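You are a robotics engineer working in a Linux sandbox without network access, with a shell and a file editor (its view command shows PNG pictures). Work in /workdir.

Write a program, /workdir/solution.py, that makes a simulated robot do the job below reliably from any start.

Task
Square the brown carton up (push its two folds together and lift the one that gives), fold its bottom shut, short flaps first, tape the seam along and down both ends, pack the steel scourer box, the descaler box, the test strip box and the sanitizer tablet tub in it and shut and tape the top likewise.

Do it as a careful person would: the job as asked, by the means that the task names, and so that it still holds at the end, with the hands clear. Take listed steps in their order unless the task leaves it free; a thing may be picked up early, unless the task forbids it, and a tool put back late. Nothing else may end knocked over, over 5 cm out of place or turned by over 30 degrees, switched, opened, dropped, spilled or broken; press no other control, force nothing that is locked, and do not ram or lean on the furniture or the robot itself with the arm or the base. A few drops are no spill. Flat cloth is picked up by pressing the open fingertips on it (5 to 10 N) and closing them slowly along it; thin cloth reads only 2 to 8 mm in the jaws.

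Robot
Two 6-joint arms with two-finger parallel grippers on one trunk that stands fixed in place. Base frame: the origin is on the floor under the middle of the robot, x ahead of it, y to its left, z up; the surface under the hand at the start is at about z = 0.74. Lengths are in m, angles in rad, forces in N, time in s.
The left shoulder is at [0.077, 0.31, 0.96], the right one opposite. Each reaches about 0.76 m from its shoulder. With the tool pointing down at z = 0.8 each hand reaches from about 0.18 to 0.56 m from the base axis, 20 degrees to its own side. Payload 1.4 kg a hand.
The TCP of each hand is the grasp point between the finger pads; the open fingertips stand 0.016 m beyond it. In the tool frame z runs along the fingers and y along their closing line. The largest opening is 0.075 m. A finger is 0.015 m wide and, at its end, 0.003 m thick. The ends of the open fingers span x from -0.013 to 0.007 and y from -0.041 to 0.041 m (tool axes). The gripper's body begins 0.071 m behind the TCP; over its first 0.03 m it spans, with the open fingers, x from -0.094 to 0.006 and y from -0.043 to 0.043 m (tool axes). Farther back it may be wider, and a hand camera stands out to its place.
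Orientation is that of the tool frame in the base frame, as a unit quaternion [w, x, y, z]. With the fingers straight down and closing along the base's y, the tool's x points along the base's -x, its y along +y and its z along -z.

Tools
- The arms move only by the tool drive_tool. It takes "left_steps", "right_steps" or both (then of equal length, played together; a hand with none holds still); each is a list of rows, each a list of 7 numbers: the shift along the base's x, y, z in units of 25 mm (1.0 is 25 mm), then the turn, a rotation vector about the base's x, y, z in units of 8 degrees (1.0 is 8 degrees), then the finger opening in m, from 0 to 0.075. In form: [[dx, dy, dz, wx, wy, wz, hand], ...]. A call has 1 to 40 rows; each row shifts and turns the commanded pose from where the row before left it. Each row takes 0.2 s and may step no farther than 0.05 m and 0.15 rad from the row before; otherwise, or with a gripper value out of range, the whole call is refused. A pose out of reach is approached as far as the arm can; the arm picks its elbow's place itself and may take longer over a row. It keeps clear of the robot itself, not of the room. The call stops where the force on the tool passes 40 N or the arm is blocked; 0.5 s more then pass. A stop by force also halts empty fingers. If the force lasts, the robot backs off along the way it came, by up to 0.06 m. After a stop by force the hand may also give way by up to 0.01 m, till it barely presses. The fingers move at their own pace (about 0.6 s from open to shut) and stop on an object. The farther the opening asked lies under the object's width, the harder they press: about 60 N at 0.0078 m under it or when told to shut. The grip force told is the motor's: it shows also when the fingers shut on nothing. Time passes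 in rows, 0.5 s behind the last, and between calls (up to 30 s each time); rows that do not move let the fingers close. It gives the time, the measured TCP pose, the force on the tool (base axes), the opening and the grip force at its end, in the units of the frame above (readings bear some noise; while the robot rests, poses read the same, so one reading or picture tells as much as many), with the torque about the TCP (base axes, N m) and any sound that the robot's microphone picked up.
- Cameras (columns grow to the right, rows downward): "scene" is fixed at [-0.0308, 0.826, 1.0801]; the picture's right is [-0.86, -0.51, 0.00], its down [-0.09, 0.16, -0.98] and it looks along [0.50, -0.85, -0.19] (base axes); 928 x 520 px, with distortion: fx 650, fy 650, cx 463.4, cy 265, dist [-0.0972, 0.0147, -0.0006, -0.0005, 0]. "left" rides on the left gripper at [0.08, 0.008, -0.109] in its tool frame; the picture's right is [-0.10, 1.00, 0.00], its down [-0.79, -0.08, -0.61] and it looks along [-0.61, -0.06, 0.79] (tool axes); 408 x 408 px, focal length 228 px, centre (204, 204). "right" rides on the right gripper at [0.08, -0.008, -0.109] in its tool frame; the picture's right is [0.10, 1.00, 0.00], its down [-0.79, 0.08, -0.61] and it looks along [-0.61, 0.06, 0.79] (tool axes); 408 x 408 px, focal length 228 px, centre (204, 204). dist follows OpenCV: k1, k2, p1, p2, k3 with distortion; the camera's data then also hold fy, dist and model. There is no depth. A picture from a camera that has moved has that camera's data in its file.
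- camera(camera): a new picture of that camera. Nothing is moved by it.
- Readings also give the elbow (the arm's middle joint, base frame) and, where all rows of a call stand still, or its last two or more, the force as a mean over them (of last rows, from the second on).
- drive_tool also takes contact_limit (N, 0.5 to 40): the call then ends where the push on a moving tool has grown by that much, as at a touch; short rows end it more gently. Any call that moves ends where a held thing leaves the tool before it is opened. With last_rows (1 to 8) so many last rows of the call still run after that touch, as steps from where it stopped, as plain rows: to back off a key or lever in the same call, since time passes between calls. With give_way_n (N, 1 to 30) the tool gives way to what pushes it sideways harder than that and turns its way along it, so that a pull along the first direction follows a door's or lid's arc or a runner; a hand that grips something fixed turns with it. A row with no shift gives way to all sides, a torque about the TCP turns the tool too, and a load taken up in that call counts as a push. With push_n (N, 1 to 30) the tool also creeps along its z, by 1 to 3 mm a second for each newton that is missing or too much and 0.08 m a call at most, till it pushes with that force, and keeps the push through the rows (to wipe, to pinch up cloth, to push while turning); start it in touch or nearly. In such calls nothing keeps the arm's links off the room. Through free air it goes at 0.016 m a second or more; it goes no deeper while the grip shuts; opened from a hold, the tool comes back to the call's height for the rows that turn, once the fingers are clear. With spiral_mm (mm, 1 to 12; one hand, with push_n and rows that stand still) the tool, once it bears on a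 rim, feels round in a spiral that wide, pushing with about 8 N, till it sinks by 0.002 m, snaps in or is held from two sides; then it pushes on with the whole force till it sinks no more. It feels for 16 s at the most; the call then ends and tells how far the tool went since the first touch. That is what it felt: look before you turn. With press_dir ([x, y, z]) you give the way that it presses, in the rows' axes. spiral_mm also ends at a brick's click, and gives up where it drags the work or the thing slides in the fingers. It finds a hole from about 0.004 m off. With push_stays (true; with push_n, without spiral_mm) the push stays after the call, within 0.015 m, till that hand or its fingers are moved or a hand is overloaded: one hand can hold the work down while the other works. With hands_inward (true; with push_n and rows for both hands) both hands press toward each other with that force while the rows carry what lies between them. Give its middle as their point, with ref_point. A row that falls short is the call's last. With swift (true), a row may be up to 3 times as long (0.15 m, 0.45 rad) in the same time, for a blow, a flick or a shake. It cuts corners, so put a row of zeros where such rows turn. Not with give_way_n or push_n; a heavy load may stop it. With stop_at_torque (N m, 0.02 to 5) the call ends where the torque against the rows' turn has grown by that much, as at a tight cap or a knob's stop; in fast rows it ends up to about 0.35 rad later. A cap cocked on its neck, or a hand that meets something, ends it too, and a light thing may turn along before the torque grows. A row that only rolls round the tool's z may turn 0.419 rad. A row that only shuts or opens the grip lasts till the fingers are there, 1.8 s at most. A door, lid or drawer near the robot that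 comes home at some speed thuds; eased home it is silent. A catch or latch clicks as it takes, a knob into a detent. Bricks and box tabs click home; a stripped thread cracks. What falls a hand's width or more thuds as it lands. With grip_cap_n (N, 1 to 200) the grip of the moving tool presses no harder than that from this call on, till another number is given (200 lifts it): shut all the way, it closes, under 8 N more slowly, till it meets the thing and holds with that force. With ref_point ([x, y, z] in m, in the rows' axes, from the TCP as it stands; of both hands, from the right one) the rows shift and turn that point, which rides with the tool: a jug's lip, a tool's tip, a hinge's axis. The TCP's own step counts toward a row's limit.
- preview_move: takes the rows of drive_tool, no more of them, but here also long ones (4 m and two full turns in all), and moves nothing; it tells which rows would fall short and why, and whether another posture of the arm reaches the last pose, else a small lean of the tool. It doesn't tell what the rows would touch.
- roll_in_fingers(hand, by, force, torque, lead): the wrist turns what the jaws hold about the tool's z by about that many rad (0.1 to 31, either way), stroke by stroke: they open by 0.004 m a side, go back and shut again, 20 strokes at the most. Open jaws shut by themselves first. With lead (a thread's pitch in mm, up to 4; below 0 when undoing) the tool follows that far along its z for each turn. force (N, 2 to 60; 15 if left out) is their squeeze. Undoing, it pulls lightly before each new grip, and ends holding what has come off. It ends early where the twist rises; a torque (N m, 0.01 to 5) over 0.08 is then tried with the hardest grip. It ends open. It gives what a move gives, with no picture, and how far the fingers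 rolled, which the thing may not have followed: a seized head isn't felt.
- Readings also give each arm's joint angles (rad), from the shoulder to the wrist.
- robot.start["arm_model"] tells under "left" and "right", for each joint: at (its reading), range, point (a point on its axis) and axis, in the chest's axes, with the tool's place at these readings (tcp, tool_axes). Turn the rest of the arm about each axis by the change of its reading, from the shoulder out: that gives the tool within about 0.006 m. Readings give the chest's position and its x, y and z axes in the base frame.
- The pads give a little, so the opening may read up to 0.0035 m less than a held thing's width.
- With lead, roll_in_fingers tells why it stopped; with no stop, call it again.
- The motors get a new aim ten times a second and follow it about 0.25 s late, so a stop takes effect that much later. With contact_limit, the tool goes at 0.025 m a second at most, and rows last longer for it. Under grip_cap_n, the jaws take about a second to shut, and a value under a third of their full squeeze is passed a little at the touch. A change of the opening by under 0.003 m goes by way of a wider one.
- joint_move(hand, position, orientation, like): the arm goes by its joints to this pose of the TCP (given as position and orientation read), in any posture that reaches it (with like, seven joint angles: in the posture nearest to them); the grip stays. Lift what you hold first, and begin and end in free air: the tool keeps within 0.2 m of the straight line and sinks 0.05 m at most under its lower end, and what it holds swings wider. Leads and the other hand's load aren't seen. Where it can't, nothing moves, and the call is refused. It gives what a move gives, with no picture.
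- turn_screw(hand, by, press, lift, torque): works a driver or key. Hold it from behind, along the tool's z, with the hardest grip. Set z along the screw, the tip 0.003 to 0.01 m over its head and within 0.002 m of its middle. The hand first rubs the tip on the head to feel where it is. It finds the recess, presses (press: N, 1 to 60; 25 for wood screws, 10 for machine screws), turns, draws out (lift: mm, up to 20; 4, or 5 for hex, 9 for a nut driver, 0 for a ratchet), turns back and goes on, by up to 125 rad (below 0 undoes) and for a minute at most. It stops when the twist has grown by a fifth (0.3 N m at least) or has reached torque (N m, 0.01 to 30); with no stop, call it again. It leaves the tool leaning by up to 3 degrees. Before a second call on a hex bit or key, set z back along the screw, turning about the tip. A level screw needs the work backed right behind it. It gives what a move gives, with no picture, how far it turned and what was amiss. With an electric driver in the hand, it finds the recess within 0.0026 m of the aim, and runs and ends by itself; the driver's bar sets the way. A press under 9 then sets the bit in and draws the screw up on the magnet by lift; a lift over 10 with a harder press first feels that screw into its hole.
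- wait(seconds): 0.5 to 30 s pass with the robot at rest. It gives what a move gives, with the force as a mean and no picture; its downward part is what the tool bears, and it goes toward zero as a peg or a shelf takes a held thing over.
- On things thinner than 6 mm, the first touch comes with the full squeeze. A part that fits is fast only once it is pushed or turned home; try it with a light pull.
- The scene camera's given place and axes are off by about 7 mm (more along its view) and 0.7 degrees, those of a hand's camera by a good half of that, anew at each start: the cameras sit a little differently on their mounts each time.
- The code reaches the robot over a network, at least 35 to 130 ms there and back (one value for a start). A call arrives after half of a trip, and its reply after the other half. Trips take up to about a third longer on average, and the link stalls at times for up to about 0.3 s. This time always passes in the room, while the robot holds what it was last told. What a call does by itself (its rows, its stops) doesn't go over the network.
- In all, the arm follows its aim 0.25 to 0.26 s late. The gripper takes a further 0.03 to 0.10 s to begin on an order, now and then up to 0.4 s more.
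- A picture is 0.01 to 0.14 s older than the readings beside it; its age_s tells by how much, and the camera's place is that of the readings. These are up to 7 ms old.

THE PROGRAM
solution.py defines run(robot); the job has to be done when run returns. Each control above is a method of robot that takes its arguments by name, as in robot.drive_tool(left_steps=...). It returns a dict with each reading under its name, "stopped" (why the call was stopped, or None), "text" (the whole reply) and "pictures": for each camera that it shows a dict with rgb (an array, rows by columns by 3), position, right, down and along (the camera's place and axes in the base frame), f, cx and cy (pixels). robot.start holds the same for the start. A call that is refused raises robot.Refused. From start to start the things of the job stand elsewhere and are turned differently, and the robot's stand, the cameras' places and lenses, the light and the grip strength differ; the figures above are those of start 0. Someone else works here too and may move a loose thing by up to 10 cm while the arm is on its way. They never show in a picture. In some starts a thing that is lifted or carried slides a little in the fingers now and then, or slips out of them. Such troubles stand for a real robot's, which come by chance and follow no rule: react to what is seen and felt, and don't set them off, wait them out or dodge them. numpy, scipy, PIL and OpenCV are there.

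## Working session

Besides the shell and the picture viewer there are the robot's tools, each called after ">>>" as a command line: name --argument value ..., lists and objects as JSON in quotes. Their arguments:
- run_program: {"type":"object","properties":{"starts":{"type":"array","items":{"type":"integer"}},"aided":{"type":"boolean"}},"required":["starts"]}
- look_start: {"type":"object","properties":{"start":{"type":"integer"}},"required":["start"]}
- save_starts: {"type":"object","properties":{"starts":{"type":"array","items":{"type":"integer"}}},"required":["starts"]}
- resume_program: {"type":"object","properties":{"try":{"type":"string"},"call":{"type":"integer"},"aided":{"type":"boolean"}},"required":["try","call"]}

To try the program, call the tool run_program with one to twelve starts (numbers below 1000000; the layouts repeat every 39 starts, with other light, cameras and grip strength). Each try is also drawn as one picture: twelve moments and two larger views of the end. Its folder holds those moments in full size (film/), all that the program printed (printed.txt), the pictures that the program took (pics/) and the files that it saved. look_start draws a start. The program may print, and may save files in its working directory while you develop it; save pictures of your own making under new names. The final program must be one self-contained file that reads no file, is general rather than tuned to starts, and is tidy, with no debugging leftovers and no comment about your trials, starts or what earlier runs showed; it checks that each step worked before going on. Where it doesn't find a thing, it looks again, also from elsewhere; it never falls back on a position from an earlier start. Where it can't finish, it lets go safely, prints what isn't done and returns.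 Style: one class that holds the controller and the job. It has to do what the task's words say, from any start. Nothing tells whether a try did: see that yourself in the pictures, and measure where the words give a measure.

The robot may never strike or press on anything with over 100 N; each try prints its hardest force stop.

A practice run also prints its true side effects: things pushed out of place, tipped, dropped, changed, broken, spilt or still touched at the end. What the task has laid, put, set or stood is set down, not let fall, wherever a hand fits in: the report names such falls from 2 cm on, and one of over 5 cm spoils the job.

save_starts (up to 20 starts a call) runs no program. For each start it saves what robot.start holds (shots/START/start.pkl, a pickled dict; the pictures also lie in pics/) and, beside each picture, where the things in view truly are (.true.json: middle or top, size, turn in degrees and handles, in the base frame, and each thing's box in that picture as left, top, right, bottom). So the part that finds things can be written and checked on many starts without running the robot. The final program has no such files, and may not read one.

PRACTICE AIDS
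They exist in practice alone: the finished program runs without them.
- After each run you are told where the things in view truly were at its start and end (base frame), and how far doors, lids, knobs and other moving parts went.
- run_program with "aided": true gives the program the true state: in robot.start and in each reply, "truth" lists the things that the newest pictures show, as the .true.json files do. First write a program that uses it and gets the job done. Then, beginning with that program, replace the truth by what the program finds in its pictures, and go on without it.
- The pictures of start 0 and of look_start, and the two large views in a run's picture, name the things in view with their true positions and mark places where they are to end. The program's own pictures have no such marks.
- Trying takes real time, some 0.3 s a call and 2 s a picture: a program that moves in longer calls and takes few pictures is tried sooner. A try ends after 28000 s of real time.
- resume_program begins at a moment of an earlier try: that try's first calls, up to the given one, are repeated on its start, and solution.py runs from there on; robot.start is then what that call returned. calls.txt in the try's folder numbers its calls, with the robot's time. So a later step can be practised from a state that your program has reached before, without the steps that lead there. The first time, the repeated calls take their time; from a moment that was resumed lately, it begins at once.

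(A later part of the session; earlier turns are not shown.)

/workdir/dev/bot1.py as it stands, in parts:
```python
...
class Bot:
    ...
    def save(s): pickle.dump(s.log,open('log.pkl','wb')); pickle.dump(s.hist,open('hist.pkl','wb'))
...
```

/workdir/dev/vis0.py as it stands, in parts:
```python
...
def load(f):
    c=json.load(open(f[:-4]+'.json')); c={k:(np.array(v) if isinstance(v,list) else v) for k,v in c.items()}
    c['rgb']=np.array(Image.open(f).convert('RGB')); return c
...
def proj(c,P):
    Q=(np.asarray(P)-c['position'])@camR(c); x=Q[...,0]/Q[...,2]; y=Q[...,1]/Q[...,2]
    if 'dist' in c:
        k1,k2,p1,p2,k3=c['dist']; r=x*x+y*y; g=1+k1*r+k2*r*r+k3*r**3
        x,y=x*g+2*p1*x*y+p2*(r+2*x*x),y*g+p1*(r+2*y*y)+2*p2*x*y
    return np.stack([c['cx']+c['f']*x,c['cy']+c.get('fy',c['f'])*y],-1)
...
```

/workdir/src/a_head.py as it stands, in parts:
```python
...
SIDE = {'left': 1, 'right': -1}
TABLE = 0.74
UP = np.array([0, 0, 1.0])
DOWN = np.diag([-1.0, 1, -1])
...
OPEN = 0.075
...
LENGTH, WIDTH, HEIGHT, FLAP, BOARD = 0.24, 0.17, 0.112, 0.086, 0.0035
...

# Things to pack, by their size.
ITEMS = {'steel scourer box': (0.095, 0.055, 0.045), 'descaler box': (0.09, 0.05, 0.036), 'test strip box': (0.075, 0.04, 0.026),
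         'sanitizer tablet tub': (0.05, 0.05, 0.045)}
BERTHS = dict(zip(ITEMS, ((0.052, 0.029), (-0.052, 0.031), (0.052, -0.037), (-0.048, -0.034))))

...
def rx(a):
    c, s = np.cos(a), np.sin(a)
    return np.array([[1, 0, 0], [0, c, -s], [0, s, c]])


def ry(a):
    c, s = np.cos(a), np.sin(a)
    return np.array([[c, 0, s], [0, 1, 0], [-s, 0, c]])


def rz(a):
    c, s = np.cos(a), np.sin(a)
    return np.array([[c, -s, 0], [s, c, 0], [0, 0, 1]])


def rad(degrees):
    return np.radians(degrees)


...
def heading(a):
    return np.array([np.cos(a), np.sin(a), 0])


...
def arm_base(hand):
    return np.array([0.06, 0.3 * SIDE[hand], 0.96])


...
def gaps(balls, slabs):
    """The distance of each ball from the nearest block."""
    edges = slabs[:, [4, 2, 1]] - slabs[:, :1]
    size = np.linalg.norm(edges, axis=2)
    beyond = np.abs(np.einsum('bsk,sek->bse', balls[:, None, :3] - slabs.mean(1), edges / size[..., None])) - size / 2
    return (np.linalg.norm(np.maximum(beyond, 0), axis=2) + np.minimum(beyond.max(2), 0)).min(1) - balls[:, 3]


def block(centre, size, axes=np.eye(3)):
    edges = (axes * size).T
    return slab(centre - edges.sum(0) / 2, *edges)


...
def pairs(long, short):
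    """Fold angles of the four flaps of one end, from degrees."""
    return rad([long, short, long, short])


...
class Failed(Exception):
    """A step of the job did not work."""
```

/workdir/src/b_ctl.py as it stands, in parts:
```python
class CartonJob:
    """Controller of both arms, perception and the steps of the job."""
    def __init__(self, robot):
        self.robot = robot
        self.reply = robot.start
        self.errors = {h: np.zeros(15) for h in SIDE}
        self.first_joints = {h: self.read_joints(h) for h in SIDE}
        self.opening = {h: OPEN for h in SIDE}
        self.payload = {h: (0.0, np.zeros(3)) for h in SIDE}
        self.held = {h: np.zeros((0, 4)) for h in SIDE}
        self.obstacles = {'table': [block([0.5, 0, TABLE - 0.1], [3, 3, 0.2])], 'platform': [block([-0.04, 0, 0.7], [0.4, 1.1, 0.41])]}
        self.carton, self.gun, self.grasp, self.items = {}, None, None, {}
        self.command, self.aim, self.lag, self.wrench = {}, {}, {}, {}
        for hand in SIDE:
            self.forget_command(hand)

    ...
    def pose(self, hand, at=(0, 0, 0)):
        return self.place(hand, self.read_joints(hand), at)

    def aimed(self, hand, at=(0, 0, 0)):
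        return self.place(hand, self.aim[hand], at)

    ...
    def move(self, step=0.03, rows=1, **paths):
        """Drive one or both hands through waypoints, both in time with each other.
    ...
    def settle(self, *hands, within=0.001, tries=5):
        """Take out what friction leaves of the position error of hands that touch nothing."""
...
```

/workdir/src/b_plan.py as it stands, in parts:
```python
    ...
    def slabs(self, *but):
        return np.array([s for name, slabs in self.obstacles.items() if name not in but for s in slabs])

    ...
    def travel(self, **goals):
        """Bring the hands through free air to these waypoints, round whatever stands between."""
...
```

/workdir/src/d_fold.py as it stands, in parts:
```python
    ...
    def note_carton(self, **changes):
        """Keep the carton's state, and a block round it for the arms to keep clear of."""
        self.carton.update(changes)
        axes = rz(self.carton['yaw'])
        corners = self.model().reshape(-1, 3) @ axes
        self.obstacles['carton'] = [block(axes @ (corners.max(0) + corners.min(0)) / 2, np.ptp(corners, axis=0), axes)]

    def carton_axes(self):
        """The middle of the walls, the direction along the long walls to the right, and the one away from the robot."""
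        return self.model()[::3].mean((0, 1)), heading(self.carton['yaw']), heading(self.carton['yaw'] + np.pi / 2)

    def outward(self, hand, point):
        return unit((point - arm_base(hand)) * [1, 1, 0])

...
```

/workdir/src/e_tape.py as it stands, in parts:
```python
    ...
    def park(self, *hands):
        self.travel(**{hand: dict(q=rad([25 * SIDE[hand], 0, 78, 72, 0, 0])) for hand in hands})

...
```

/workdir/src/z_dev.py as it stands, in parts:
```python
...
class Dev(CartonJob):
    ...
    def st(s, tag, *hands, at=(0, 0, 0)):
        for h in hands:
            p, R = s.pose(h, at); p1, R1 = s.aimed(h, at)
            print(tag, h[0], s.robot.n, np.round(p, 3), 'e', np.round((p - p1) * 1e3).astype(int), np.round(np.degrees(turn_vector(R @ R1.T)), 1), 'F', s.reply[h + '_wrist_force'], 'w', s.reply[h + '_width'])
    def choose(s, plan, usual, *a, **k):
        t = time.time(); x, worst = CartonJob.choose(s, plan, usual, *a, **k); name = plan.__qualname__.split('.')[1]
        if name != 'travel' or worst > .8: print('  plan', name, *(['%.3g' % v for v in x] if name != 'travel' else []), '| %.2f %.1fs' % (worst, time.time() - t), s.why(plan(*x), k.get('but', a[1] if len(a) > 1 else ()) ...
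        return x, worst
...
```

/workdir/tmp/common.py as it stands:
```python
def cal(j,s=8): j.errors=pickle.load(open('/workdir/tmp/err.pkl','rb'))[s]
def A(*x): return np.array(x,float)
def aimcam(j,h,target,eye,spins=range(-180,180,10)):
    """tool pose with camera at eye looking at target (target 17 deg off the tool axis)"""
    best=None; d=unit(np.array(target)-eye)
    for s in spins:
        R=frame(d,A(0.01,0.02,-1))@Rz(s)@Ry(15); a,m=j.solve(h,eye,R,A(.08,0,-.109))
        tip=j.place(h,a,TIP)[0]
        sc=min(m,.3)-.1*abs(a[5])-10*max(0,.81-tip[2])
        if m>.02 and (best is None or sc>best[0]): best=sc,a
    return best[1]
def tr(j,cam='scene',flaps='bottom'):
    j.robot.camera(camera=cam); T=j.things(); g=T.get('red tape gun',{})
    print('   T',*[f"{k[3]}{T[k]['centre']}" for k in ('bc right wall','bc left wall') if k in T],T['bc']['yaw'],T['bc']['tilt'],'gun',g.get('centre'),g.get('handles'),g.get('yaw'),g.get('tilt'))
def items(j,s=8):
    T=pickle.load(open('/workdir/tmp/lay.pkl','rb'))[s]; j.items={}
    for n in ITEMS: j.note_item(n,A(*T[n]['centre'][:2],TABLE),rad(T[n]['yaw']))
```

>>> resume_program --try "045_start8" --call 149 --aided true

```text
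start 8: the program ran to its end; ended at 464 s after 52 calls; force stops 0; side effects: none; picture: runs/046_start8/film.png
truly, at the start (base frame, m): brown carton middle [0.39, -0.165, 0.742], turned -90.0 degrees; steel scourer box middle [0.263, 0.018, 0.762], turned 106.0 degrees; brown carton inside top [0.34, -0.165, 0.828], turned -90.0 degrees; descaler box middle [0.454, 0.034, 0.758], turned -130.0 degrees; test strip box middle [0.321, 0.119, 0.753], turned -21.0 degrees; sanitizer tablet tub middle [0.557, 0.027, 0.762], turned -147.0 degrees; brown carton front bottom flap middle [0.291, -0.165, 0.742], turned to 0.0 degrees (shut 90.0, open 0.0); brown carton left bottom flap middle [0.295, -0.13, 0.749], turned to 0.0 degrees (shut 90.0, open 0.0); brown carton back bottom flap middle [0.291, -0.335, 0.752], turned to 0.0 degrees (shut 90.0, open 0.0); brown carton left wall middle [0.39, -0.13, 0.749], turned to 2.0 degrees (shut 90.0, open 0.0); brown carton back wall middle [0.39, -0.335, 0.752], turned to 178.0 degrees (shut 90.0, open 0.0); brown carton front top flap middle [0.489, -0.165, 0.742], turned to 0.0 degrees (shut 90.0, open 0.0); brown carton left top flap middle [0.485, -0.13, 0.749], turned to 0.0 degrees (shut 90.0, open 0.0); brown carton back top flap middle [0.489, -0.335, 0.752], turned to 0.0 degrees (shut 90.0, open 0.0); blue tea towel middle [0.382, 0.302, 0.764], its own corners [[0.32, 0.398, 0.742], [0.338, 0.267, 0.741], [0.362, 0.2, 0.742], [0.518, 0.381, 0.742]], 27% lying open; red tape gun middle [0.399, -0.54, 0.769], turned 0.0 degrees
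truly, at the end (base frame, m): brown carton middle [0.287, -0.23, 0.797], turned 102.0 degrees; steel scourer box middle [0.263, 0.018, 0.762], turned 106.0 degrees; brown carton inside top [0.372, -0.212, 0.748], turned 102.0 degrees; descaler box middle [0.454, 0.034, 0.758], turned -130.0 degrees; test strip box middle [0.321, 0.119, 0.753], turned -21.0 degrees; sanitizer tablet tub middle [0.557, 0.027, 0.762], turned -147.0 degrees; brown carton left top flap middle [0.397, -0.327, 0.892], turned to -0.0 degrees (shut 90.0, open 0.0); brown carton front top flap middle [0.288, -0.23, 0.896], turned to 0.6 degrees (shut 90.0, open 0.0); brown carton left wall middle [0.397, -0.327, 0.797], turned to 87.7 degrees (shut 90.0, open 0.0); brown carton back top flap middle [0.456, -0.187, 0.896], turned to 0.3 degrees (shut 90.0, open 0.0); red tape gun middle [0.383, -0.575, 0.769], turned 40.0 degrees; blue tea towel middle [0.382, 0.302, 0.764], its own corners [[0.32, 0.398, 0.742], [0.338, 0.267, 0.741], [0.362, 0.2, 0.742], [0.518, 0.381, 0.742]], 27% lying open; brown carton left bottom flap middle [0.387, -0.286, 0.748], turned to 93.8 degrees (shut 90.0, open 0.0); brown carton back wall middle [0.456, -0.187, 0.797], turned to 92.3 degrees (shut 90.0, open 0.0); brown carton right top flap middle [0.346, -0.089, 0.892], turned to 0.0 degrees (shut 90.0, open 0.0); brown carton front bottom flap middle [0.33, -0.221, 0.742], turned to 90.3 degrees (shut 90.0, open 0.0)
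truly, parts that move: brown carton front bottom flap turns from 90 (shut) to 0 (open) degrees: 0 at the start, 0 to 90.4 on the way, 90.3 at the end; brown carton left bottom flap turns from 90 (shut) to 0 (open) degrees: 0 at the start, 0 to 97.3 on the way, 93.8 at the end; brown carton back bottom flap turns from 90 (shut) to 0 (open) degrees: 0 at the start, 0 to 90.3 on the way, 90.2 at the end; brown carton left wall turns from 90 (shut) to 0 (open) degrees: 2 at the start, 2 to 87.8 on the way, 87.7 at the end; brown carton back wall turns from 90 (shut) to 0 (open) degrees: 178 at the start, 92.2 to 178 on the way, 92.3 at the end; brown carton front top flap turns from 90 (shut) to 0 (open) degrees: 0 at the start, 0 to 0.7 on the way, 0.6 at the end; brown carton left top flap turns from 90 (shut) to 0 (open) degrees: 0 at the start, 0 to 0 on the way, -0 at the end; brown carton back top flap turns from 90 (shut) to 0 (open) degrees: 0 at the start, 0 to 0.5 on the way, 0.3 at the end
  pic 152 
  gun [0.382, -0.576, 0.769] 40.0 expected (array([ 0.378, -0.575,  0.769]), np.float64(0.6981317007977318))
  >> 158  heard: rip
  >> 159  heard: rip
  >> 160  heard: rip
  >> 161  heard: rip
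  >> 163  heard: snap
  pic 164 
  carton [ 0.3885 -0.252   0.881 ] -66 expected [ 0.388 -0.252] -66 {'left bottom': 97.1, 'front bottom': 90.4, 'back bottom': 90.2, 'right bottom': 92.5, 'left wall': 87.7, 'back wall': 92.3, 'right wall': 87.7}
  plan back_carton 5.42 -26.7 | 0.10 0.1s 
  >> 171  heard: rip
  >> 172  heard: rip, rip
  >> 175  heard: rip
  >> 176  heard: rip
  >> 178  heard: snap
  pic 186 
  carton [ 0.389 -0.252  0.881] -66 expected [ 0.388 -0.252] -66 {'right wall': 87.7, 'back bottom': 90.3, 'front bottom': 90.3, 'back wall': 92.3, 'left bottom': 97.1, 'left wall': 87.7}
CK taped 186
  plan roll_over 31.2 50 29 -51.9 20.4 29.7 -42.6 12.9 | 0.04 1.2s 
  pic 193 
  carton [ 0.3845 -0.208   0.8285] -74 expected [ 0.39 -0.2 ] -74 {'left wall': 87.7, 'right wall': 87.7, 'left bottom': 95.4, 'back wall': 92.3, 'back bottom': 90.3, 'front bottom': 90.3}
  plan roll_over 29 41 28.6 -42.2 14.4 27.7 -42 17 | 0.45 1.3s 
  pic 200 
  carton [ 0.3715 -0.2085  0.797 ] -78 expected [ 0.39 -0.2 ] -74 {'left wall': 87.7, 'right wall': 87.7, 'left bottom': 93.8, 'right bottom': 90.4, 'back wall': 92.3}
CK upright 201
```

View /workdir/runs/046_start8/film.png

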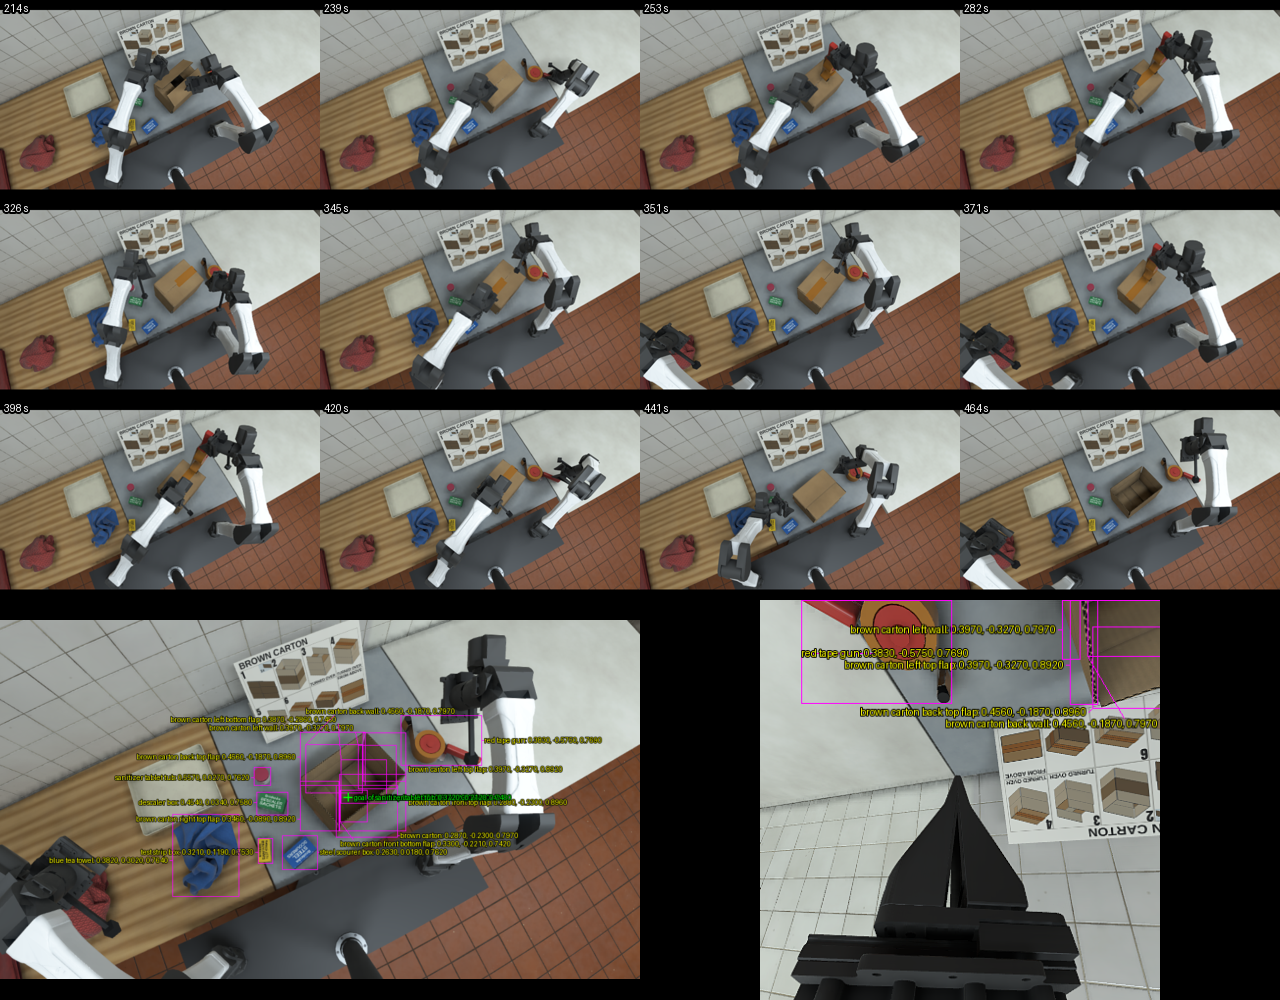

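```bash
cd /workdir
ls runs/046_start8 runs/046_start8/film runs/046_start8/pics
```

```text
runs/046_start8:
calls.txt
ck_taped.pkl
ck_upright.pkl
film
film.png
pics
printed.txt
solution.py

runs/046_start8/film:
00_214s.png
01_239s.png
02_253s.png
03_282s.png
04_326s.png
05_345s.png
06_351s.png
07_371s.png
08_398s.png
09_420s.png
10_441s.png
11_464s.png

runs/046_start8/pics:
192_scene.json
192_scene.png
194_scene.json
194_scene.png
195_right.json
195_right.png
208_scene.json
208_scene.png
232_scene.json
232_scene.png
239_scene.json
239_scene.png
246_scene.json
246_scene.png
```

```bash
cd /workdir; cat crop.py; python3 - <<'E'
import cv2,numpy as np
a=cv2.imread('runs/046_start8/film/09_420s.png'); b=cv2.imread('runs/046_start8/pics/232_scene.png'); c=cv2.imread('runs/046_start8/pics/239_scene.png');d=cv2.imread('runs/046_start8/film/05_345s.png')
print(a.shape,b.shape)
def cr(i,x0,y0,x1,y1):
    h,w=i.shape[:2]; return cv2.resize(i[int(y0*h):int(y1*h),int(x0*w):int(x1*w)],(450,400),interpolation=cv2.INTER_CUBIC)
cv2.imwrite('tmp/a.png',np.hstack([cr(a,.42,.15,.72,.62),cr(b,.42,.35,.72,.8),cr(c,.42,.35,.72,.8)]))
E
```

```text
import sys
from PIL import Image, ImageDraw
# crop.py x0 y0 x1 y1 scale cols files  (coordinates as fractions)
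x0,y0,x1,y1,sc=map(float,sys.argv[1:6]); cols=int(sys.argv[6]); ims=[]
for f in sys.argv[7:]:
    i=Image.open(f).convert('RGB'); W,H=i.size; i=i.crop((int(x0*W),int(y0*H),int(x1*W),int(y1*H)))
    i=i.resize((int(928*(x1-x0)*sc),int(520*(y1-y0)*sc)),Image.LANCZOS); ImageDraw.Draw(i).text((3,3),f.split('/')[-1][:-4],fill=(255,0,0)); ims.append(i)
w,h=ims[0].size; O=Image.new('RGB',(w*cols,h*((len(ims)+cols-1)//cols)))
for k,i in enumerate(ims): O.paste(i,(k%cols*w,k//cols*h))
O.save('/workdir/tmp/a.png')
(400, 640, 3) (520, 928, 3)
```

View /workdir/tmp/a.png

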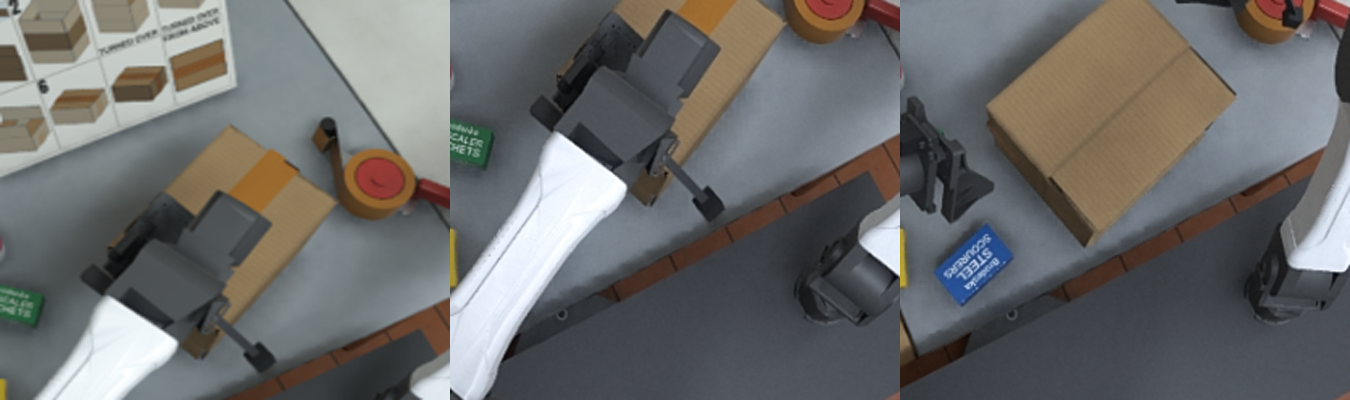

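```bash
cd /workdir; cat tmp/pl.py; cat dev/vis0.py | head -40
```

```text
exec(open('src/a_head.py').read()); exec(open('dev/vis0.py').read())
import glob
ims=[]
for s in (2,14,35,22):
    c=load(glob.glob(f'shots/{s}/pics/*scene.png')[0]); im=c['rgb'].copy()
    for z,col in ((.9,(0,255,0)),):
        P=np.array([[.16,-.55,z],[.16,.55,z],[-.2,.55,z],[-.2,-.55,z],[.16,-.55,z]])
        for a,b in zip(P,P[1:]):
            L=np.linspace(a,b,120); L=L[(L-c['position'])@c['along']>.2]
            for q in proj(c,L): 
                if abs(q).max()<2000: cv2.circle(im,(int(q[0]),int(q[1])),1,col,-1)
    ims.append(im)
Image.fromarray(np.vstack([np.hstack(ims[:2]),np.hstack(ims[2:])])).save('tmp/a.png')
import json,numpy as np,cv2
from PIL import Image
def load(f):
    c=json.load(open(f[:-4]+'.json')); c={k:(np.array(v) if isinstance(v,list) else v) for k,v in c.items()}
    c['rgb']=np.array(Image.open(f).convert('RGB')); return c
def camR(c): return np.c_[c['right'],c['down'],c['along']]
def proj(c,P):
    Q=(np.asarray(P)-c['position'])@camR(c); x=Q[...,0]/Q[...,2]; y=Q[...,1]/Q[...,2]
    if 'dist' in c:
        k1,k2,p1,p2,k3=c['dist']; r=x*x+y*y; g=1+k1*r+k2*r*r+k3*r**3
        x,y=x*g+2*p1*x*y+p2*(r+2*x*x),y*g+p1*(r+2*y*y)+2*p2*x*y
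    return np.stack([c['cx']+c['f']*x,c['cy']+c.get('fy',c['f'])*y],-1)
def ortho(c,z,x0,x1,y0,y1,res,grid=.05):
    X,Y=np.meshgrid(np.arange(x1,x0,-res),np.arange(y1,y0,-res),indexing='ij')
    uv=proj(c,np.stack([X,Y,0*X+z],-1)).astype(np.float32)
    im=cv2.remap(c['rgb'],uv[...,0],uv[...,1],cv2.INTER_CUBIC)
    if grid:
        for x in np.arange(np.ceil(x0/grid)*grid,x1,grid):
            r=int(round((x1-x)/res)); im[r:r+1,::3]=(0,255,255); cv2.putText(im,f'{x:.2f}',(0,r),0,.35,(0,255,255))
        for y in np.arange(np.ceil(y0/grid)*grid,y1,grid):
            r=int(round((y1-y)/res)); im[::3,r:r+1]=(0,255,255); cv2.putText(im,f'{y:.2f}',(r,10),0,.35,(0,255,255))
    return im
```

```bash
cd /workdir; cat > tmp/pl.py <<'E'
exec(open('src/a_head.py').read()); exec(open('dev/vis0.py').read())
import glob,sys
C=[load(glob.glob(f'shots/{s}/pics/*scene.png')[0]) for s in range(39)]
for s,c in enumerate(C): print(s,c['position'].round(2),end='; ')
ims=[]
for s in (0,8,14,35):
    c=C[s]; im=c['rgb'].copy()
    for z,col in ((.9,(0,255,0)),(.76,(255,0,0))):
        P=np.array([[.15,-.44,z],[.15,.44,z],[-.1,.44,z],[-.1,-.44,z],[.15,-.44,z]])
        for a,b in zip(P,P[1:]):
            L=np.linspace(a,b,120); L=L[(L-c['position'])@c['along']>.2]
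            for q in proj(c,L): 
                if abs(q).max()<2000: cv2.circle(im,(int(q[0]),int(q[1])),1,col,-1)
    ims.append(cv2.resize(im,None,fx=.8,fy=.8))
Image.fromarray(np.vstack([np.hstack(ims[:2]),np.hstack(ims[2:])])).save('tmp/a.png')
E
python3 tmp/pl.py
```

```text
0 [-0.03  0.83  1.08]; 1 [0.06 0.44 2.08]; 2 [-0.04 -0.95  1.08]; 3 [0.   0.24 1.8 ]; 4 [ 0.01 -0.8   1.27]; 5 [0.08 1.09 1.4 ]; 6 [0.05 0.96 1.27]; 7 [ 0.14 -0.97  1.15]; 8 [0.14 0.01 1.74]; 9 [-0.04 -0.72  1.27]; 10 [0.04 0.07 2.14]; 11 [-0.01  0.97  1.25]; 12 [ 0.49 -0.6   1.21]; 13 [ 0.2  -0.14  1.81]; 14 [0.19 0.68 1.16]; 15 [ 0.   -0.84  1.13]; 16 [ 0.23 -0.17  1.78]; 17 [0.09 0.13 1.84]; 18 [-0.14 -1.11  1.27]; 19 [-0.03 -0.79  1.21]; 20 [ 0.14 -0.41  2.15]; 21 [ 0.08 -0.87  1.11]; 22 [0.04 0.11 1.78]; 23 [-0.02 -1.1   1.37]; 24 [ 0.09 -0.26  2.07]; 25 [ 0.12 -0.1   1.73]; 26 [-0.07 -0.8   1.25]; 27 [0.06 0.59 1.13]; 28 [0.16 0.69 1.1 ]; 29 [ 0.29 -0.32  1.77]; 30 [ 0.19 -0.93  1.09]; 31 [ 0.17 -0.21  1.75]; 32 [ 0.17 -0.92  1.2 ]; 33 [0.14 0.26 1.8 ]; 34 [-0.16 -1.13  1.28]; 35 [ 0.12 -0.92  1.04]; 36 [ 0.03 -0.83  1.21]; 37 [ 0.06 -0.76  1.24]; 38 [-0.16 -1.68  1.21]; 
```

View /workdir/tmp/a.png

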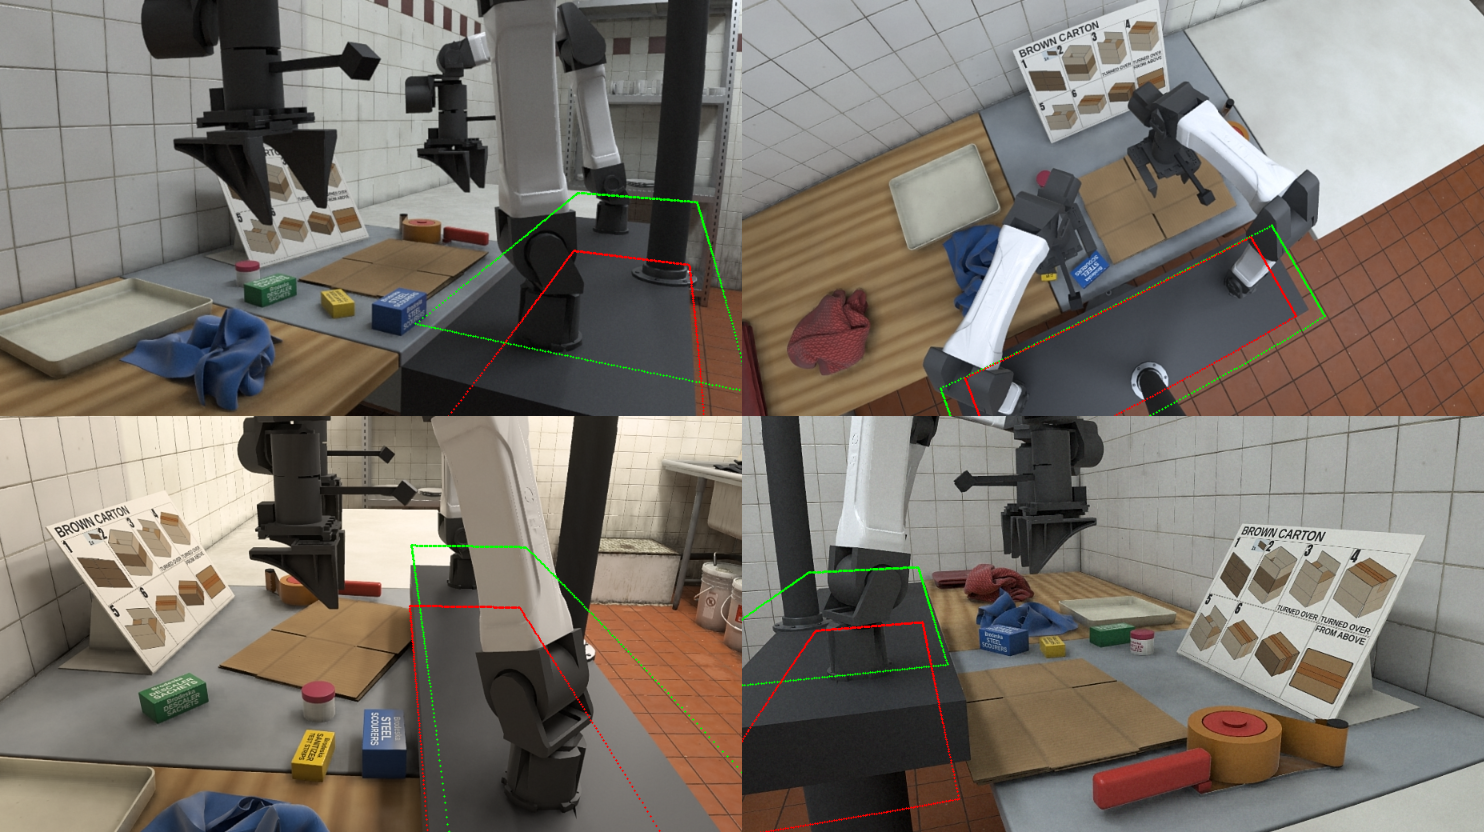

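```bash
cd /workdir; python3 - <<'E'
exec(open('src/a_head.py').read()); exec(open('dev/vis0.py').read())
import glob
C={s:load(glob.glob(f'shots/{s}/pics/*scene.png')[0]) for s in (0,8,14,35)}
def f(x):
    xf,xr,y,zt,zb=x
    o=[(0,(xf,y,zt),(502,457)),(35,(xf,-y,zt),(282.5,355)),(35,(xf,-y,zb),(282.5,432)),(35,(xf,y,zt),(229,215)),(14,(xf,-y,zt),(514,187.5)),(14,(xr,-y,zt),(661,188)),(8,(xr,-y,zt),(704,387))]
    return np.concatenate([proj(C[s],np.array(p))-q for s,p,q in o])
r=least_squares(f,[.15,-.1,.45,.85,.8]); print(r.x.round(3),r.fun.round())
E
```

```text
[ 0.164 -0.093  0.432  0.856  0.795] [ 4. -4. -3.  6.  3. -0.  1. -4. -8.  0. -9.  2.  7.  7.]
```

```bash
cd /workdir; python3 - <<'E'
import re
s=open('src/b_ctl.py').read()
s=s.replace("block([-0.04, 0, 0.7], [0.4, 1.1, 0.41])","block([-0.04, 0, 0.7], [0.404, 0.88, 0.32])")
open('src/b_ctl.py','w').write(s)
s=open('src/a_head.py').read()
s=s.replace("((0.052, 0.029), (-0.052, 0.031), (0.052, -0.037), (-0.048, -0.034))","((0.042, 0.033), (-0.046, -0.033), (0.056, -0.035), (-0.05, 0.033))")
s=s.replace("# Things to pack, by their size.","# Things to pack: their size, and their place in the carton, along and across it.")
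open('src/a_head.py','w').write(s)
E
cat > src/f_pack.py <<'E'

    # ------------------------------------------------------------------ packing

    def note_item(self, name, p, yaw, size):
        self.items[name] = p, yaw, size
        self.obstacles[name] = [block(p + size[2] / 2 * UP, size, rz(yaw))]

    def gripping(self, name, p, yaw, tilt, shift, lean, lift, play):
        """The waypoint with the fingers about an item that stands there. The hand tilts toward its camera, along the item."""
        length, width, height = self.items[name][2]
        return dict(p=p + shift * (length - width + 0.01) * heading(yaw) + (max(height - 0.012, 0.02) + lift) * UP, w=min(OPEN, width + play),
                    R=rz(yaw) @ rx(rad(lean)) @ ry(-rad(tilt)) @ DOWN, spare=0.002, apart=True)

    def facings(self, name, hand):
        """The directions from which this hand may take the item, with the angle by which it may deviate from them."""
        p, yaw, size = self.items[name]
        out = self.outward(hand, p)
        if size[0] == size[1]:
            return [(np.arctan2(out[1], out[0]), 50)]
        return [(way, 8) for way in (yaw, yaw + np.pi) if heading(way) @ out > -0.6]

    def plan_stowing(self, name):
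        """The right hand's way with the item from the table to its quarter of the carton, and its worst shortfall."""
        middle, u, v = self.carton_axes()
        along, across = BERTHS[name]
        berth, berth_yaw = np.r_[middle[:2], TABLE + 2 * BOARD] + along * u + across * v, self.carton['yaw'] + np.pi * (along < 0)
        rim = HEIGHT + FLAP + BOARD
        walls = np.array([block(np.r_[middle[:2], TABLE + rim / 2] + (half + 0.03) * way, (0.06, 0.3, rim), np.c_[way, np.cross(UP, way), UP])
                          for half, out in ((LENGTH / 2, u), (WIDTH / 2, v)) for way in (out, -out)])
        best = None, np.inf
        for way, leeway in self.facings(name, 'right'):
            def plan(tilt, shift, swing, lean, lean_in):
                take = [dict(self.gripping(name, self.items[name][0], way + rad(swing), tilt, shift, lean, lift, 0.022), avoid=self.obstacles['carton'])
                        for lift in (0.06, 0)]
                put = [dict(self.gripping(name, berth, berth_yaw, tilt, shift, lean_in, lift, 0.006), avoid=walls) for lift in (rim + 0.015, 0.07, 0)]
                return dict(right=take + put)

            x, worst = self.choose(plan, [22, 0, 0, 0, 0], [8, 0.25, leeway, 5, 3], but=['carton', name], tries=2)
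            if worst < best[1]:
                best = plan(*x)['right'], worst
        return best

    def plan_moving(self, name, hand, goal, goal_yaw):
        """This hand's way with the item to another place on the table, and its worst shortfall."""
        best = None, np.inf
        for way, leeway in self.facings(name, hand):
            def plan(tilt, shift, swing, lean, lean_to, swing_to):
                take = [self.gripping(name, self.items[name][0], way + rad(swing), tilt, shift, lean, lift, 0.022) for lift in (0.06, 0)]
                put = [self.gripping(name, goal, goal_yaw + rad(swing_to), tilt, shift, lean_to, lift, 0.022) for lift in (0.06, 0.03, 0)]
                return {hand: take + put}

            x, worst = self.choose(plan, [20, 0, 0, 0, 0, 0], [20, 0.25, leeway, 5, 3, 8], but=[name], tries=2)
            if worst < best[1]:
                best = plan(*x)[hand], worst
        return best

    def relay_spots(self, name):
        """Free places on the table that both hands reach, the best first."""
        spots = np.array([(x, y, TABLE + 0.03, 0.05) for x in np.arange(0.25, 0.44, 0.02) for y in np.arange(-0.08, 0.13, 0.02)])
        room = gaps(spots, self.slabs(name, 'table'))
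        far = np.max([np.linalg.norm((spots[:, :3] - arm_base(hand))[:, :2], axis=1) for hand in SIDE], 0)
        order = np.argsort(np.maximum(far, 0.42) - 3 * np.minimum(room, 0.035))
        return [np.r_[spots[k, :2], TABLE] for k in order[:6] if room[k] > 0.01]

    def plan_relay(self, name):
        """The left hand's way with the item to a place from where the right hand can stow it."""
        p, yaw, size = self.items[name]
        for spot in self.relay_spots(name):
            for way in rad([-35, 10, -70]):
                path, worst = self.plan_moving(name, 'left', spot, way)
                self.note_item(name, spot, way, size)
                worst = worst if worst > 0.9 else max(worst, self.plan_stowing(name)[1])
                self.note_item(name, p, yaw, size)
                if worst < 0.9:
                    return path, spot, way
        return None

    def carry_item(self, name, hand, path):
        width = self.items[name][2][1]
        over, at, above, near, down = path
        self.travel(**{hand: over})
        self.move(0.012, **{hand: at})
        self.settle(hand, within=0.002, tries=2)
        self.move(rows=4, **{hand: dict(w=width - 0.006)})
        print('   grip', self.reply[hand + '_width'], self.reply[hand + '_gripper_force'], self.reply[hand + '_wrist_force'])
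        if self.reply[hand + '_width'] < width - 0.005:
            raise Failed(f'the {name} is not in the fingers')
        corners = (self.obstacles.pop(name)[0] - at['p']) @ at['R']
        self.held[hand] = np.c_[corners + 0.3 * (corners.mean(0) - corners), np.full(8, 0.012)]
        self.move(0.015, **{hand: dict(p=over['p'])})
        print('   lifted', self.reply[hand + '_width'], self.reply[hand + '_wrist_force'], self.pose(hand)[0] - self.aimed(hand)[0])
        self.travel(**{hand: dict(above, w=self.opening[hand])})
        self.settle(hand, within=0.002, tries=2)
        self.move(0.02, **{hand: dict(p=near['p'])})
        self.move(0.008, **{hand: dict(p=down['p'])})
        self.st('   down', hand)
        self.move(rows=3, **{hand: dict(w=down['w'])})
        self.held[hand] = np.zeros((0, 4))
        self.move(0.02, **{hand: dict(p=above['p'])})

    def pack_item(self, name):
        """Set the item down in its quarter of the carton. One that the right hand cannot take there is fetched nearer by the left."""
        path, worst = self.plan_stowing(name)
        if worst < 0.9:
            self.carry_item(name, 'right', path)
            self.park('right')
            return True
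        relay = self.plan_relay(name)
        if not relay:
            raise Failed(f'the {name} is out of reach')
        self.carry_item(name, 'left', relay[0])
        self.note_item(name, *relay[1:], self.items[name][2])
        self.park('left')
E
python3 - <<'E'
s=open('/workdir/tmp/common.py').read()
s=s.replace("rad(T[n]['yaw']))","rad(T[n]['yaw']),ITEMS[n])")
s+='''def platform(j): j.obstacles['platform']=[block([-0.04, 0, 0.7], [0.404, 0.88, 0.32])]
'''
open('/workdir/tmp/common.py','w').write(s)
E
cat > tmp/packstat.py <<'E'
import os; os.environ["OPENBLAS_NUM_THREADS"]="1"
import sys,glob
RESUME=None
for f in sorted(glob.glob('src/[a-y]_*.py'))[:1]: pass
exec(''.join(open(f).read() for f in sorted(glob.glob('src/[a-y]_*.py')))+open('src/z_dev.py').read()+open('tmp/common.py').read())
class R: start=pickle.load(open('shots/8/start.pkl','rb'))
L=pickle.load(open('tmp/lay.pkl','rb'))
for s in range(int(sys.argv[1]),39,2):
    if s==12: continue
    j=CartonJob(R); items(j,s); T=L[s]
    for h in SIDE: j.aim[h]=rad([25*SIDE[h],0,78,72,0,0])
    y=-.2
    while True:
        j.note_carton(x=.38,y=y,yaw=rad(-78),roll=0,corner=np.pi/2,bottom=pairs(90,90),top=pairs(0,0))
        if min(gaps(np.c_[j.obstacles[n][0],np.zeros(8)],np.array(j.obstacles['carton'])).min() for n in ITEMS)>.05: break
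        y-=.01
    t=time.time(); out=[]
    for n in ITEMS:
        w=j.plan_stowing(n)[1]
        if w<.9: out.append('R%.1f'%w)
        else:
            r=j.plan_relay(n)
            p,yaw,_=j.items[n]; d=p-arm_base('left')
            out.append('L(%.2f,%.2f,%d)'%(*r[1][:2],np.degrees(r[2])) if r else 'FAIL r=%.2f rel=%d'%(np.hypot(*d[:2]),(np.degrees(yaw-np.arctan2(d[1],d[0]))+90)%180-90))
        del j.obstacles[n]
    print(s,'y=%.2f'%y,*out,'%.0fs'%(time.time()-t),flush=True)
E
(timeout 560 python3 tmp/packstat.py 0 > tmp/p0.txt 2>&1 &  timeout 560 python3 tmp/packstat.py 1 > tmp/p1.txt 2>&1; wait); sort -n tmp/p0.txt tmp/p1.txt
```

```text
0 y=-0.20 FAIL r=0.35 rel=-53 L(0.25,0.06,-35) R0.7 FAIL r=0.69 rel=25 18s
1 y=-0.20 FAIL r=0.26 rel=-51 R0.7 R0.8 FAIL r=0.56 rel=-26 15s
2 y=-0.20 FAIL r=0.32 rel=58 R0.7 R0.9 FAIL r=0.49 rel=-29 14s
3 y=-0.21 FAIL r=0.29 rel=61 R0.7 R0.6 FAIL r=0.50 rel=6 20s
4 y=-0.20 FAIL r=0.37 rel=-48 R0.7 R0.7 FAIL r=0.66 rel=37 13s
5 y=-0.20 FAIL r=0.29 rel=-70 L(0.25,0.06,-35) L(0.25,0.06,-35) FAIL r=0.70 rel=3 19s
6 y=-0.21 FAIL r=0.33 rel=-10 R0.7 L(0.25,-0.02,-35) FAIL r=0.65 rel=-14 14s
7 y=-0.20 FAIL r=0.29 rel=-87 R0.7 R0.7 FAIL r=0.67 rel=71 15s
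8 y=-0.21 FAIL r=0.35 rel=-19 R0.7 R0.6 FAIL r=0.57 rel=61 12s
9 y=-0.20 FAIL r=0.33 rel=-42 L(0.25,0.06,-70) R0.7 FAIL r=0.54 rel=-28 16s
10 y=-0.20 FAIL r=0.32 rel=3 FAIL r=0.65 rel=78 R0.7 FAIL r=0.56 rel=-53 26s
11 y=-0.20 FAIL r=0.34 rel=-59 L(0.25,0.06,-35) R0.8 FAIL r=0.62 rel=21 17s
13 y=-0.20 FAIL r=0.34 rel=-54 R0.7 R0.7 FAIL r=0.69 rel=-69 18s
14 y=-0.20 FAIL r=0.25 rel=-33 R0.7 R0.7 FAIL r=0.39 rel=47 14s
15 y=-0.20 FAIL r=0.30 rel=40 L(0.25,0.06,-35) R0.8 FAIL r=0.62 rel=85 16s
16 y=-0.27 FAIL r=0.41 rel=-58 L(0.25,-0.06,-70) R0.4 FAIL r=0.49 rel=-87 17s
17 y=-0.20 FAIL r=0.21 rel=-59 R0.7 R0.7 FAIL r=0.51 rel=-38 13s
18 y=-0.20 FAIL r=0.33 rel=40 L(0.25,0.06,-35) R0.7 FAIL r=0.39 rel=-18 12s
19 y=-0.20 FAIL r=0.31 rel=45 R0.7 L(0.25,0.06,-35) FAIL r=0.61 rel=16 15s
20 y=-0.20 FAIL r=0.35 rel=-14 R0.7 R0.7 FAIL r=0.63 rel=52 14s
21 y=-0.20 FAIL r=0.28 rel=57 R0.7 L(0.25,0.06,-35) FAIL r=0.59 rel=-57 16s
22 y=-0.20 FAIL r=0.20 rel=-61 R0.7 R0.8 FAIL r=0.51 rel=30 20s
23 y=-0.20 FAIL r=0.34 rel=45 R0.7 R0.7 FAIL r=0.60 rel=61 14s
24 y=-0.20 FAIL r=0.25 rel=-44 R0.7 R0.8 FAIL r=0.48 rel=77 12s
25 y=-0.20 FAIL r=0.23 rel=-54 L(0.25,0.06,-35) R0.9 FAIL r=0.45 rel=4 12s
26 y=-0.20 FAIL r=0.30 rel=-16 R0.7 L(0.25,0.06,-70) FAIL r=0.54 rel=55 14s
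27 y=-0.20 FAIL r=0.33 rel=38 R0.7 R0.8 FAIL r=0.59 rel=-71 11s
28 y=-0.20 FAIL r=0.29 rel=-44 R0.7 R0.7 FAIL r=0.55 rel=2 10s
29 y=-0.20 FAIL r=0.35 rel=-37 L(0.25,0.06,-35) R0.7 FAIL r=0.70 rel=76 13s
30 y=-0.20 FAIL r=0.24 rel=-39 R0.7 R0.7 FAIL r=0.53 rel=53 11s
31 y=-0.20 FAIL r=0.28 rel=-33 L(0.25,0.06,-35) R0.7 FAIL r=0.44 rel=-79 10s
32 y=-0.20 FAIL r=0.31 rel=-31 R0.7 R0.7 FAIL r=0.63 rel=-67 12s
33 y=-0.20 FAIL r=0.29 rel=31 R0.7 L(0.25,0.06,-35) FAIL r=0.53 rel=14 16s
34 y=-0.26 FAIL r=0.43 rel=21 R0.7 R0.5 FAIL r=0.70 rel=-31 15s
35 y=-0.20 FAIL r=0.28 rel=-27 R0.8 R0.7 FAIL r=0.58 rel=-44 13s
36 y=-0.20 FAIL r=0.39 rel=29 R0.7 R0.7 FAIL r=0.63 rel=47 14s
37 y=-0.20 FAIL r=0.29 rel=-89 L(0.25,0.06,-35) R0.8 FAIL r=0.55 rel=-40 16s
38 y=-0.20 FAIL r=0.28 rel=-67 R0.7 R0.8 FAIL r=0.48 rel=65 14s
```

```bash
cd /workdir; cat > tmp/hd.py <<'E'
import os; os.environ["OPENBLAS_NUM_THREADS"]="1"
import sys,glob
RESUME=None
exec(''.join(open(f).read() for f in sorted(glob.glob('/workdir/src/[a-y]_*.py')))+open('/workdir/src/z_dev.py').read()+open('/workdir/tmp/common.py').read())
class R0: start=pickle.load(open('/workdir/shots/8/start.pkl','rb'))
L=pickle.load(open('/workdir/tmp/lay.pkl','rb'))
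def parked(j):
    for h in SIDE: j.aim[h]=rad([25*SIDE[h],0,78,72,0,0])
E
python3 - <<'E'
exec(open('tmp/hd.py').read())
j=Dev(R0); parked(j); 
for x,y,yaw in ((.38,-.2,-78),(.34,-.2,-78),(.34,-.2,-60),(.34,-.25,-90)):
  j.note_carton(x=x,y=y,yaw=rad(yaw),roll=0,corner=np.pi/2,bottom=pairs(90,90),top=pairs(0,0)); print(x,y,yaw)
  for n in ITEMS:
    j.note_item(n,A(.3,.05,TABLE),rad(-35),ITEMS[n]); j.facings=lambda *a:[(rad(-35),8)]; j.plan_stowing(n); del j.obstacles[n]
E
```

```text
0.38 -0.2 -78
  plan plan_stowing 21.2 -0.0493 -1.17 -0.29 6 | 1.38 0.1s r4 avoid b47 1.4; r3 avoid b7 0.9; r1 platform b37 0.0
  plan plan_stowing 26.1 0.00752 -2.83 -0.586 6 | 0.68 0.2s r3 avoid b7 0.7; r4 avoid b7 0.7; r2 J4 0.2
  plan plan_stowing 25.6 -0.218 -6.85 -1.33 -6 | 0.74 0.2s r2 J4 0.7; r3 avoid b18 0.4; r4 avoid b18 0.4
  plan plan_stowing 27.1 -0.121 -4.11 -0.802 -6 | 1.36 0.2s r4 avoid b47 1.4; r3 avoid b18 0.7; r1 platform b37 0.1
0.34 -0.2 -78
  plan plan_stowing 21.1 -0.0536 -1.17 -0.29 6 | 1.38 0.1s r4 avoid b47 1.4; r3 avoid b7 0.9; r1 platform b37 0.0
  plan plan_stowing 24.7 -0.0324 -2.97 -0.639 6 | 0.67 0.2s r4 avoid b7 0.7; r3 avoid b7 0.7; r1 platform b37 0.0
  plan plan_stowing 24.5 -0.254 -6.9 -1.38 -6 | 0.70 0.2s r2 J4 0.7; r4 avoid b18 0.4; r3 avoid b18 0.4
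  plan plan_stowing 27.1 -0.119 -4.11 -0.801 -6 | 1.33 0.2s r4 avoid b47 1.3; r3 avoid b18 0.7; r1 platform b37 0.1
0.34 -0.2 -60
  plan plan_stowing 21.8 -0.0319 -1.13 -0.27 6 | 1.23 0.1s r4 avoid b47 1.2; r3 avoid b7 0.9; r1 platform b37 0.0
  plan plan_stowing 18.8 -0.203 -2.98 -0.747 6 | 0.84 0.2s r2 J4 0.8; r4 avoid b7 0.7; r3 avoid b7 0.7
  plan plan_stowing 27.2 -0.173 -6.84 -1.26 -6 | 0.45 0.1s 
  plan plan_stowing 27.3 -0.111 -4.16 -0.806 -6 | 1.46 0.2s r4 avoid b47 1.5; r3 avoid b18 0.7; r1 platform b37 0.1
0.34 -0.25 -90
  plan plan_stowing 21.1 -0.0543 -1.18 -0.291 6 | 1.39 0.1s r4 avoid b47 1.4; r3 avoid b7 0.9; r1 platform b37 0.0
  plan plan_stowing 24.7 -0.0324 -2.97 -0.639 6 | 0.67 0.2s r4 avoid b7 0.7; r3 avoid b7 0.7; r1 platform b37 0.0
  plan plan_stowing 22.8 -0.309 -6.94 -1.46 -6 | 0.78 0.2s r2 J4 0.8; r4 avoid b18 0.4; r3 avoid b18 0.4
  plan plan_stowing 27.2 -0.115 -4.11 -0.8 -6 | 1.29 0.2s r4 avoid b47 1.3; r3 avoid b18 0.7; r1 platform b37 0.1
```

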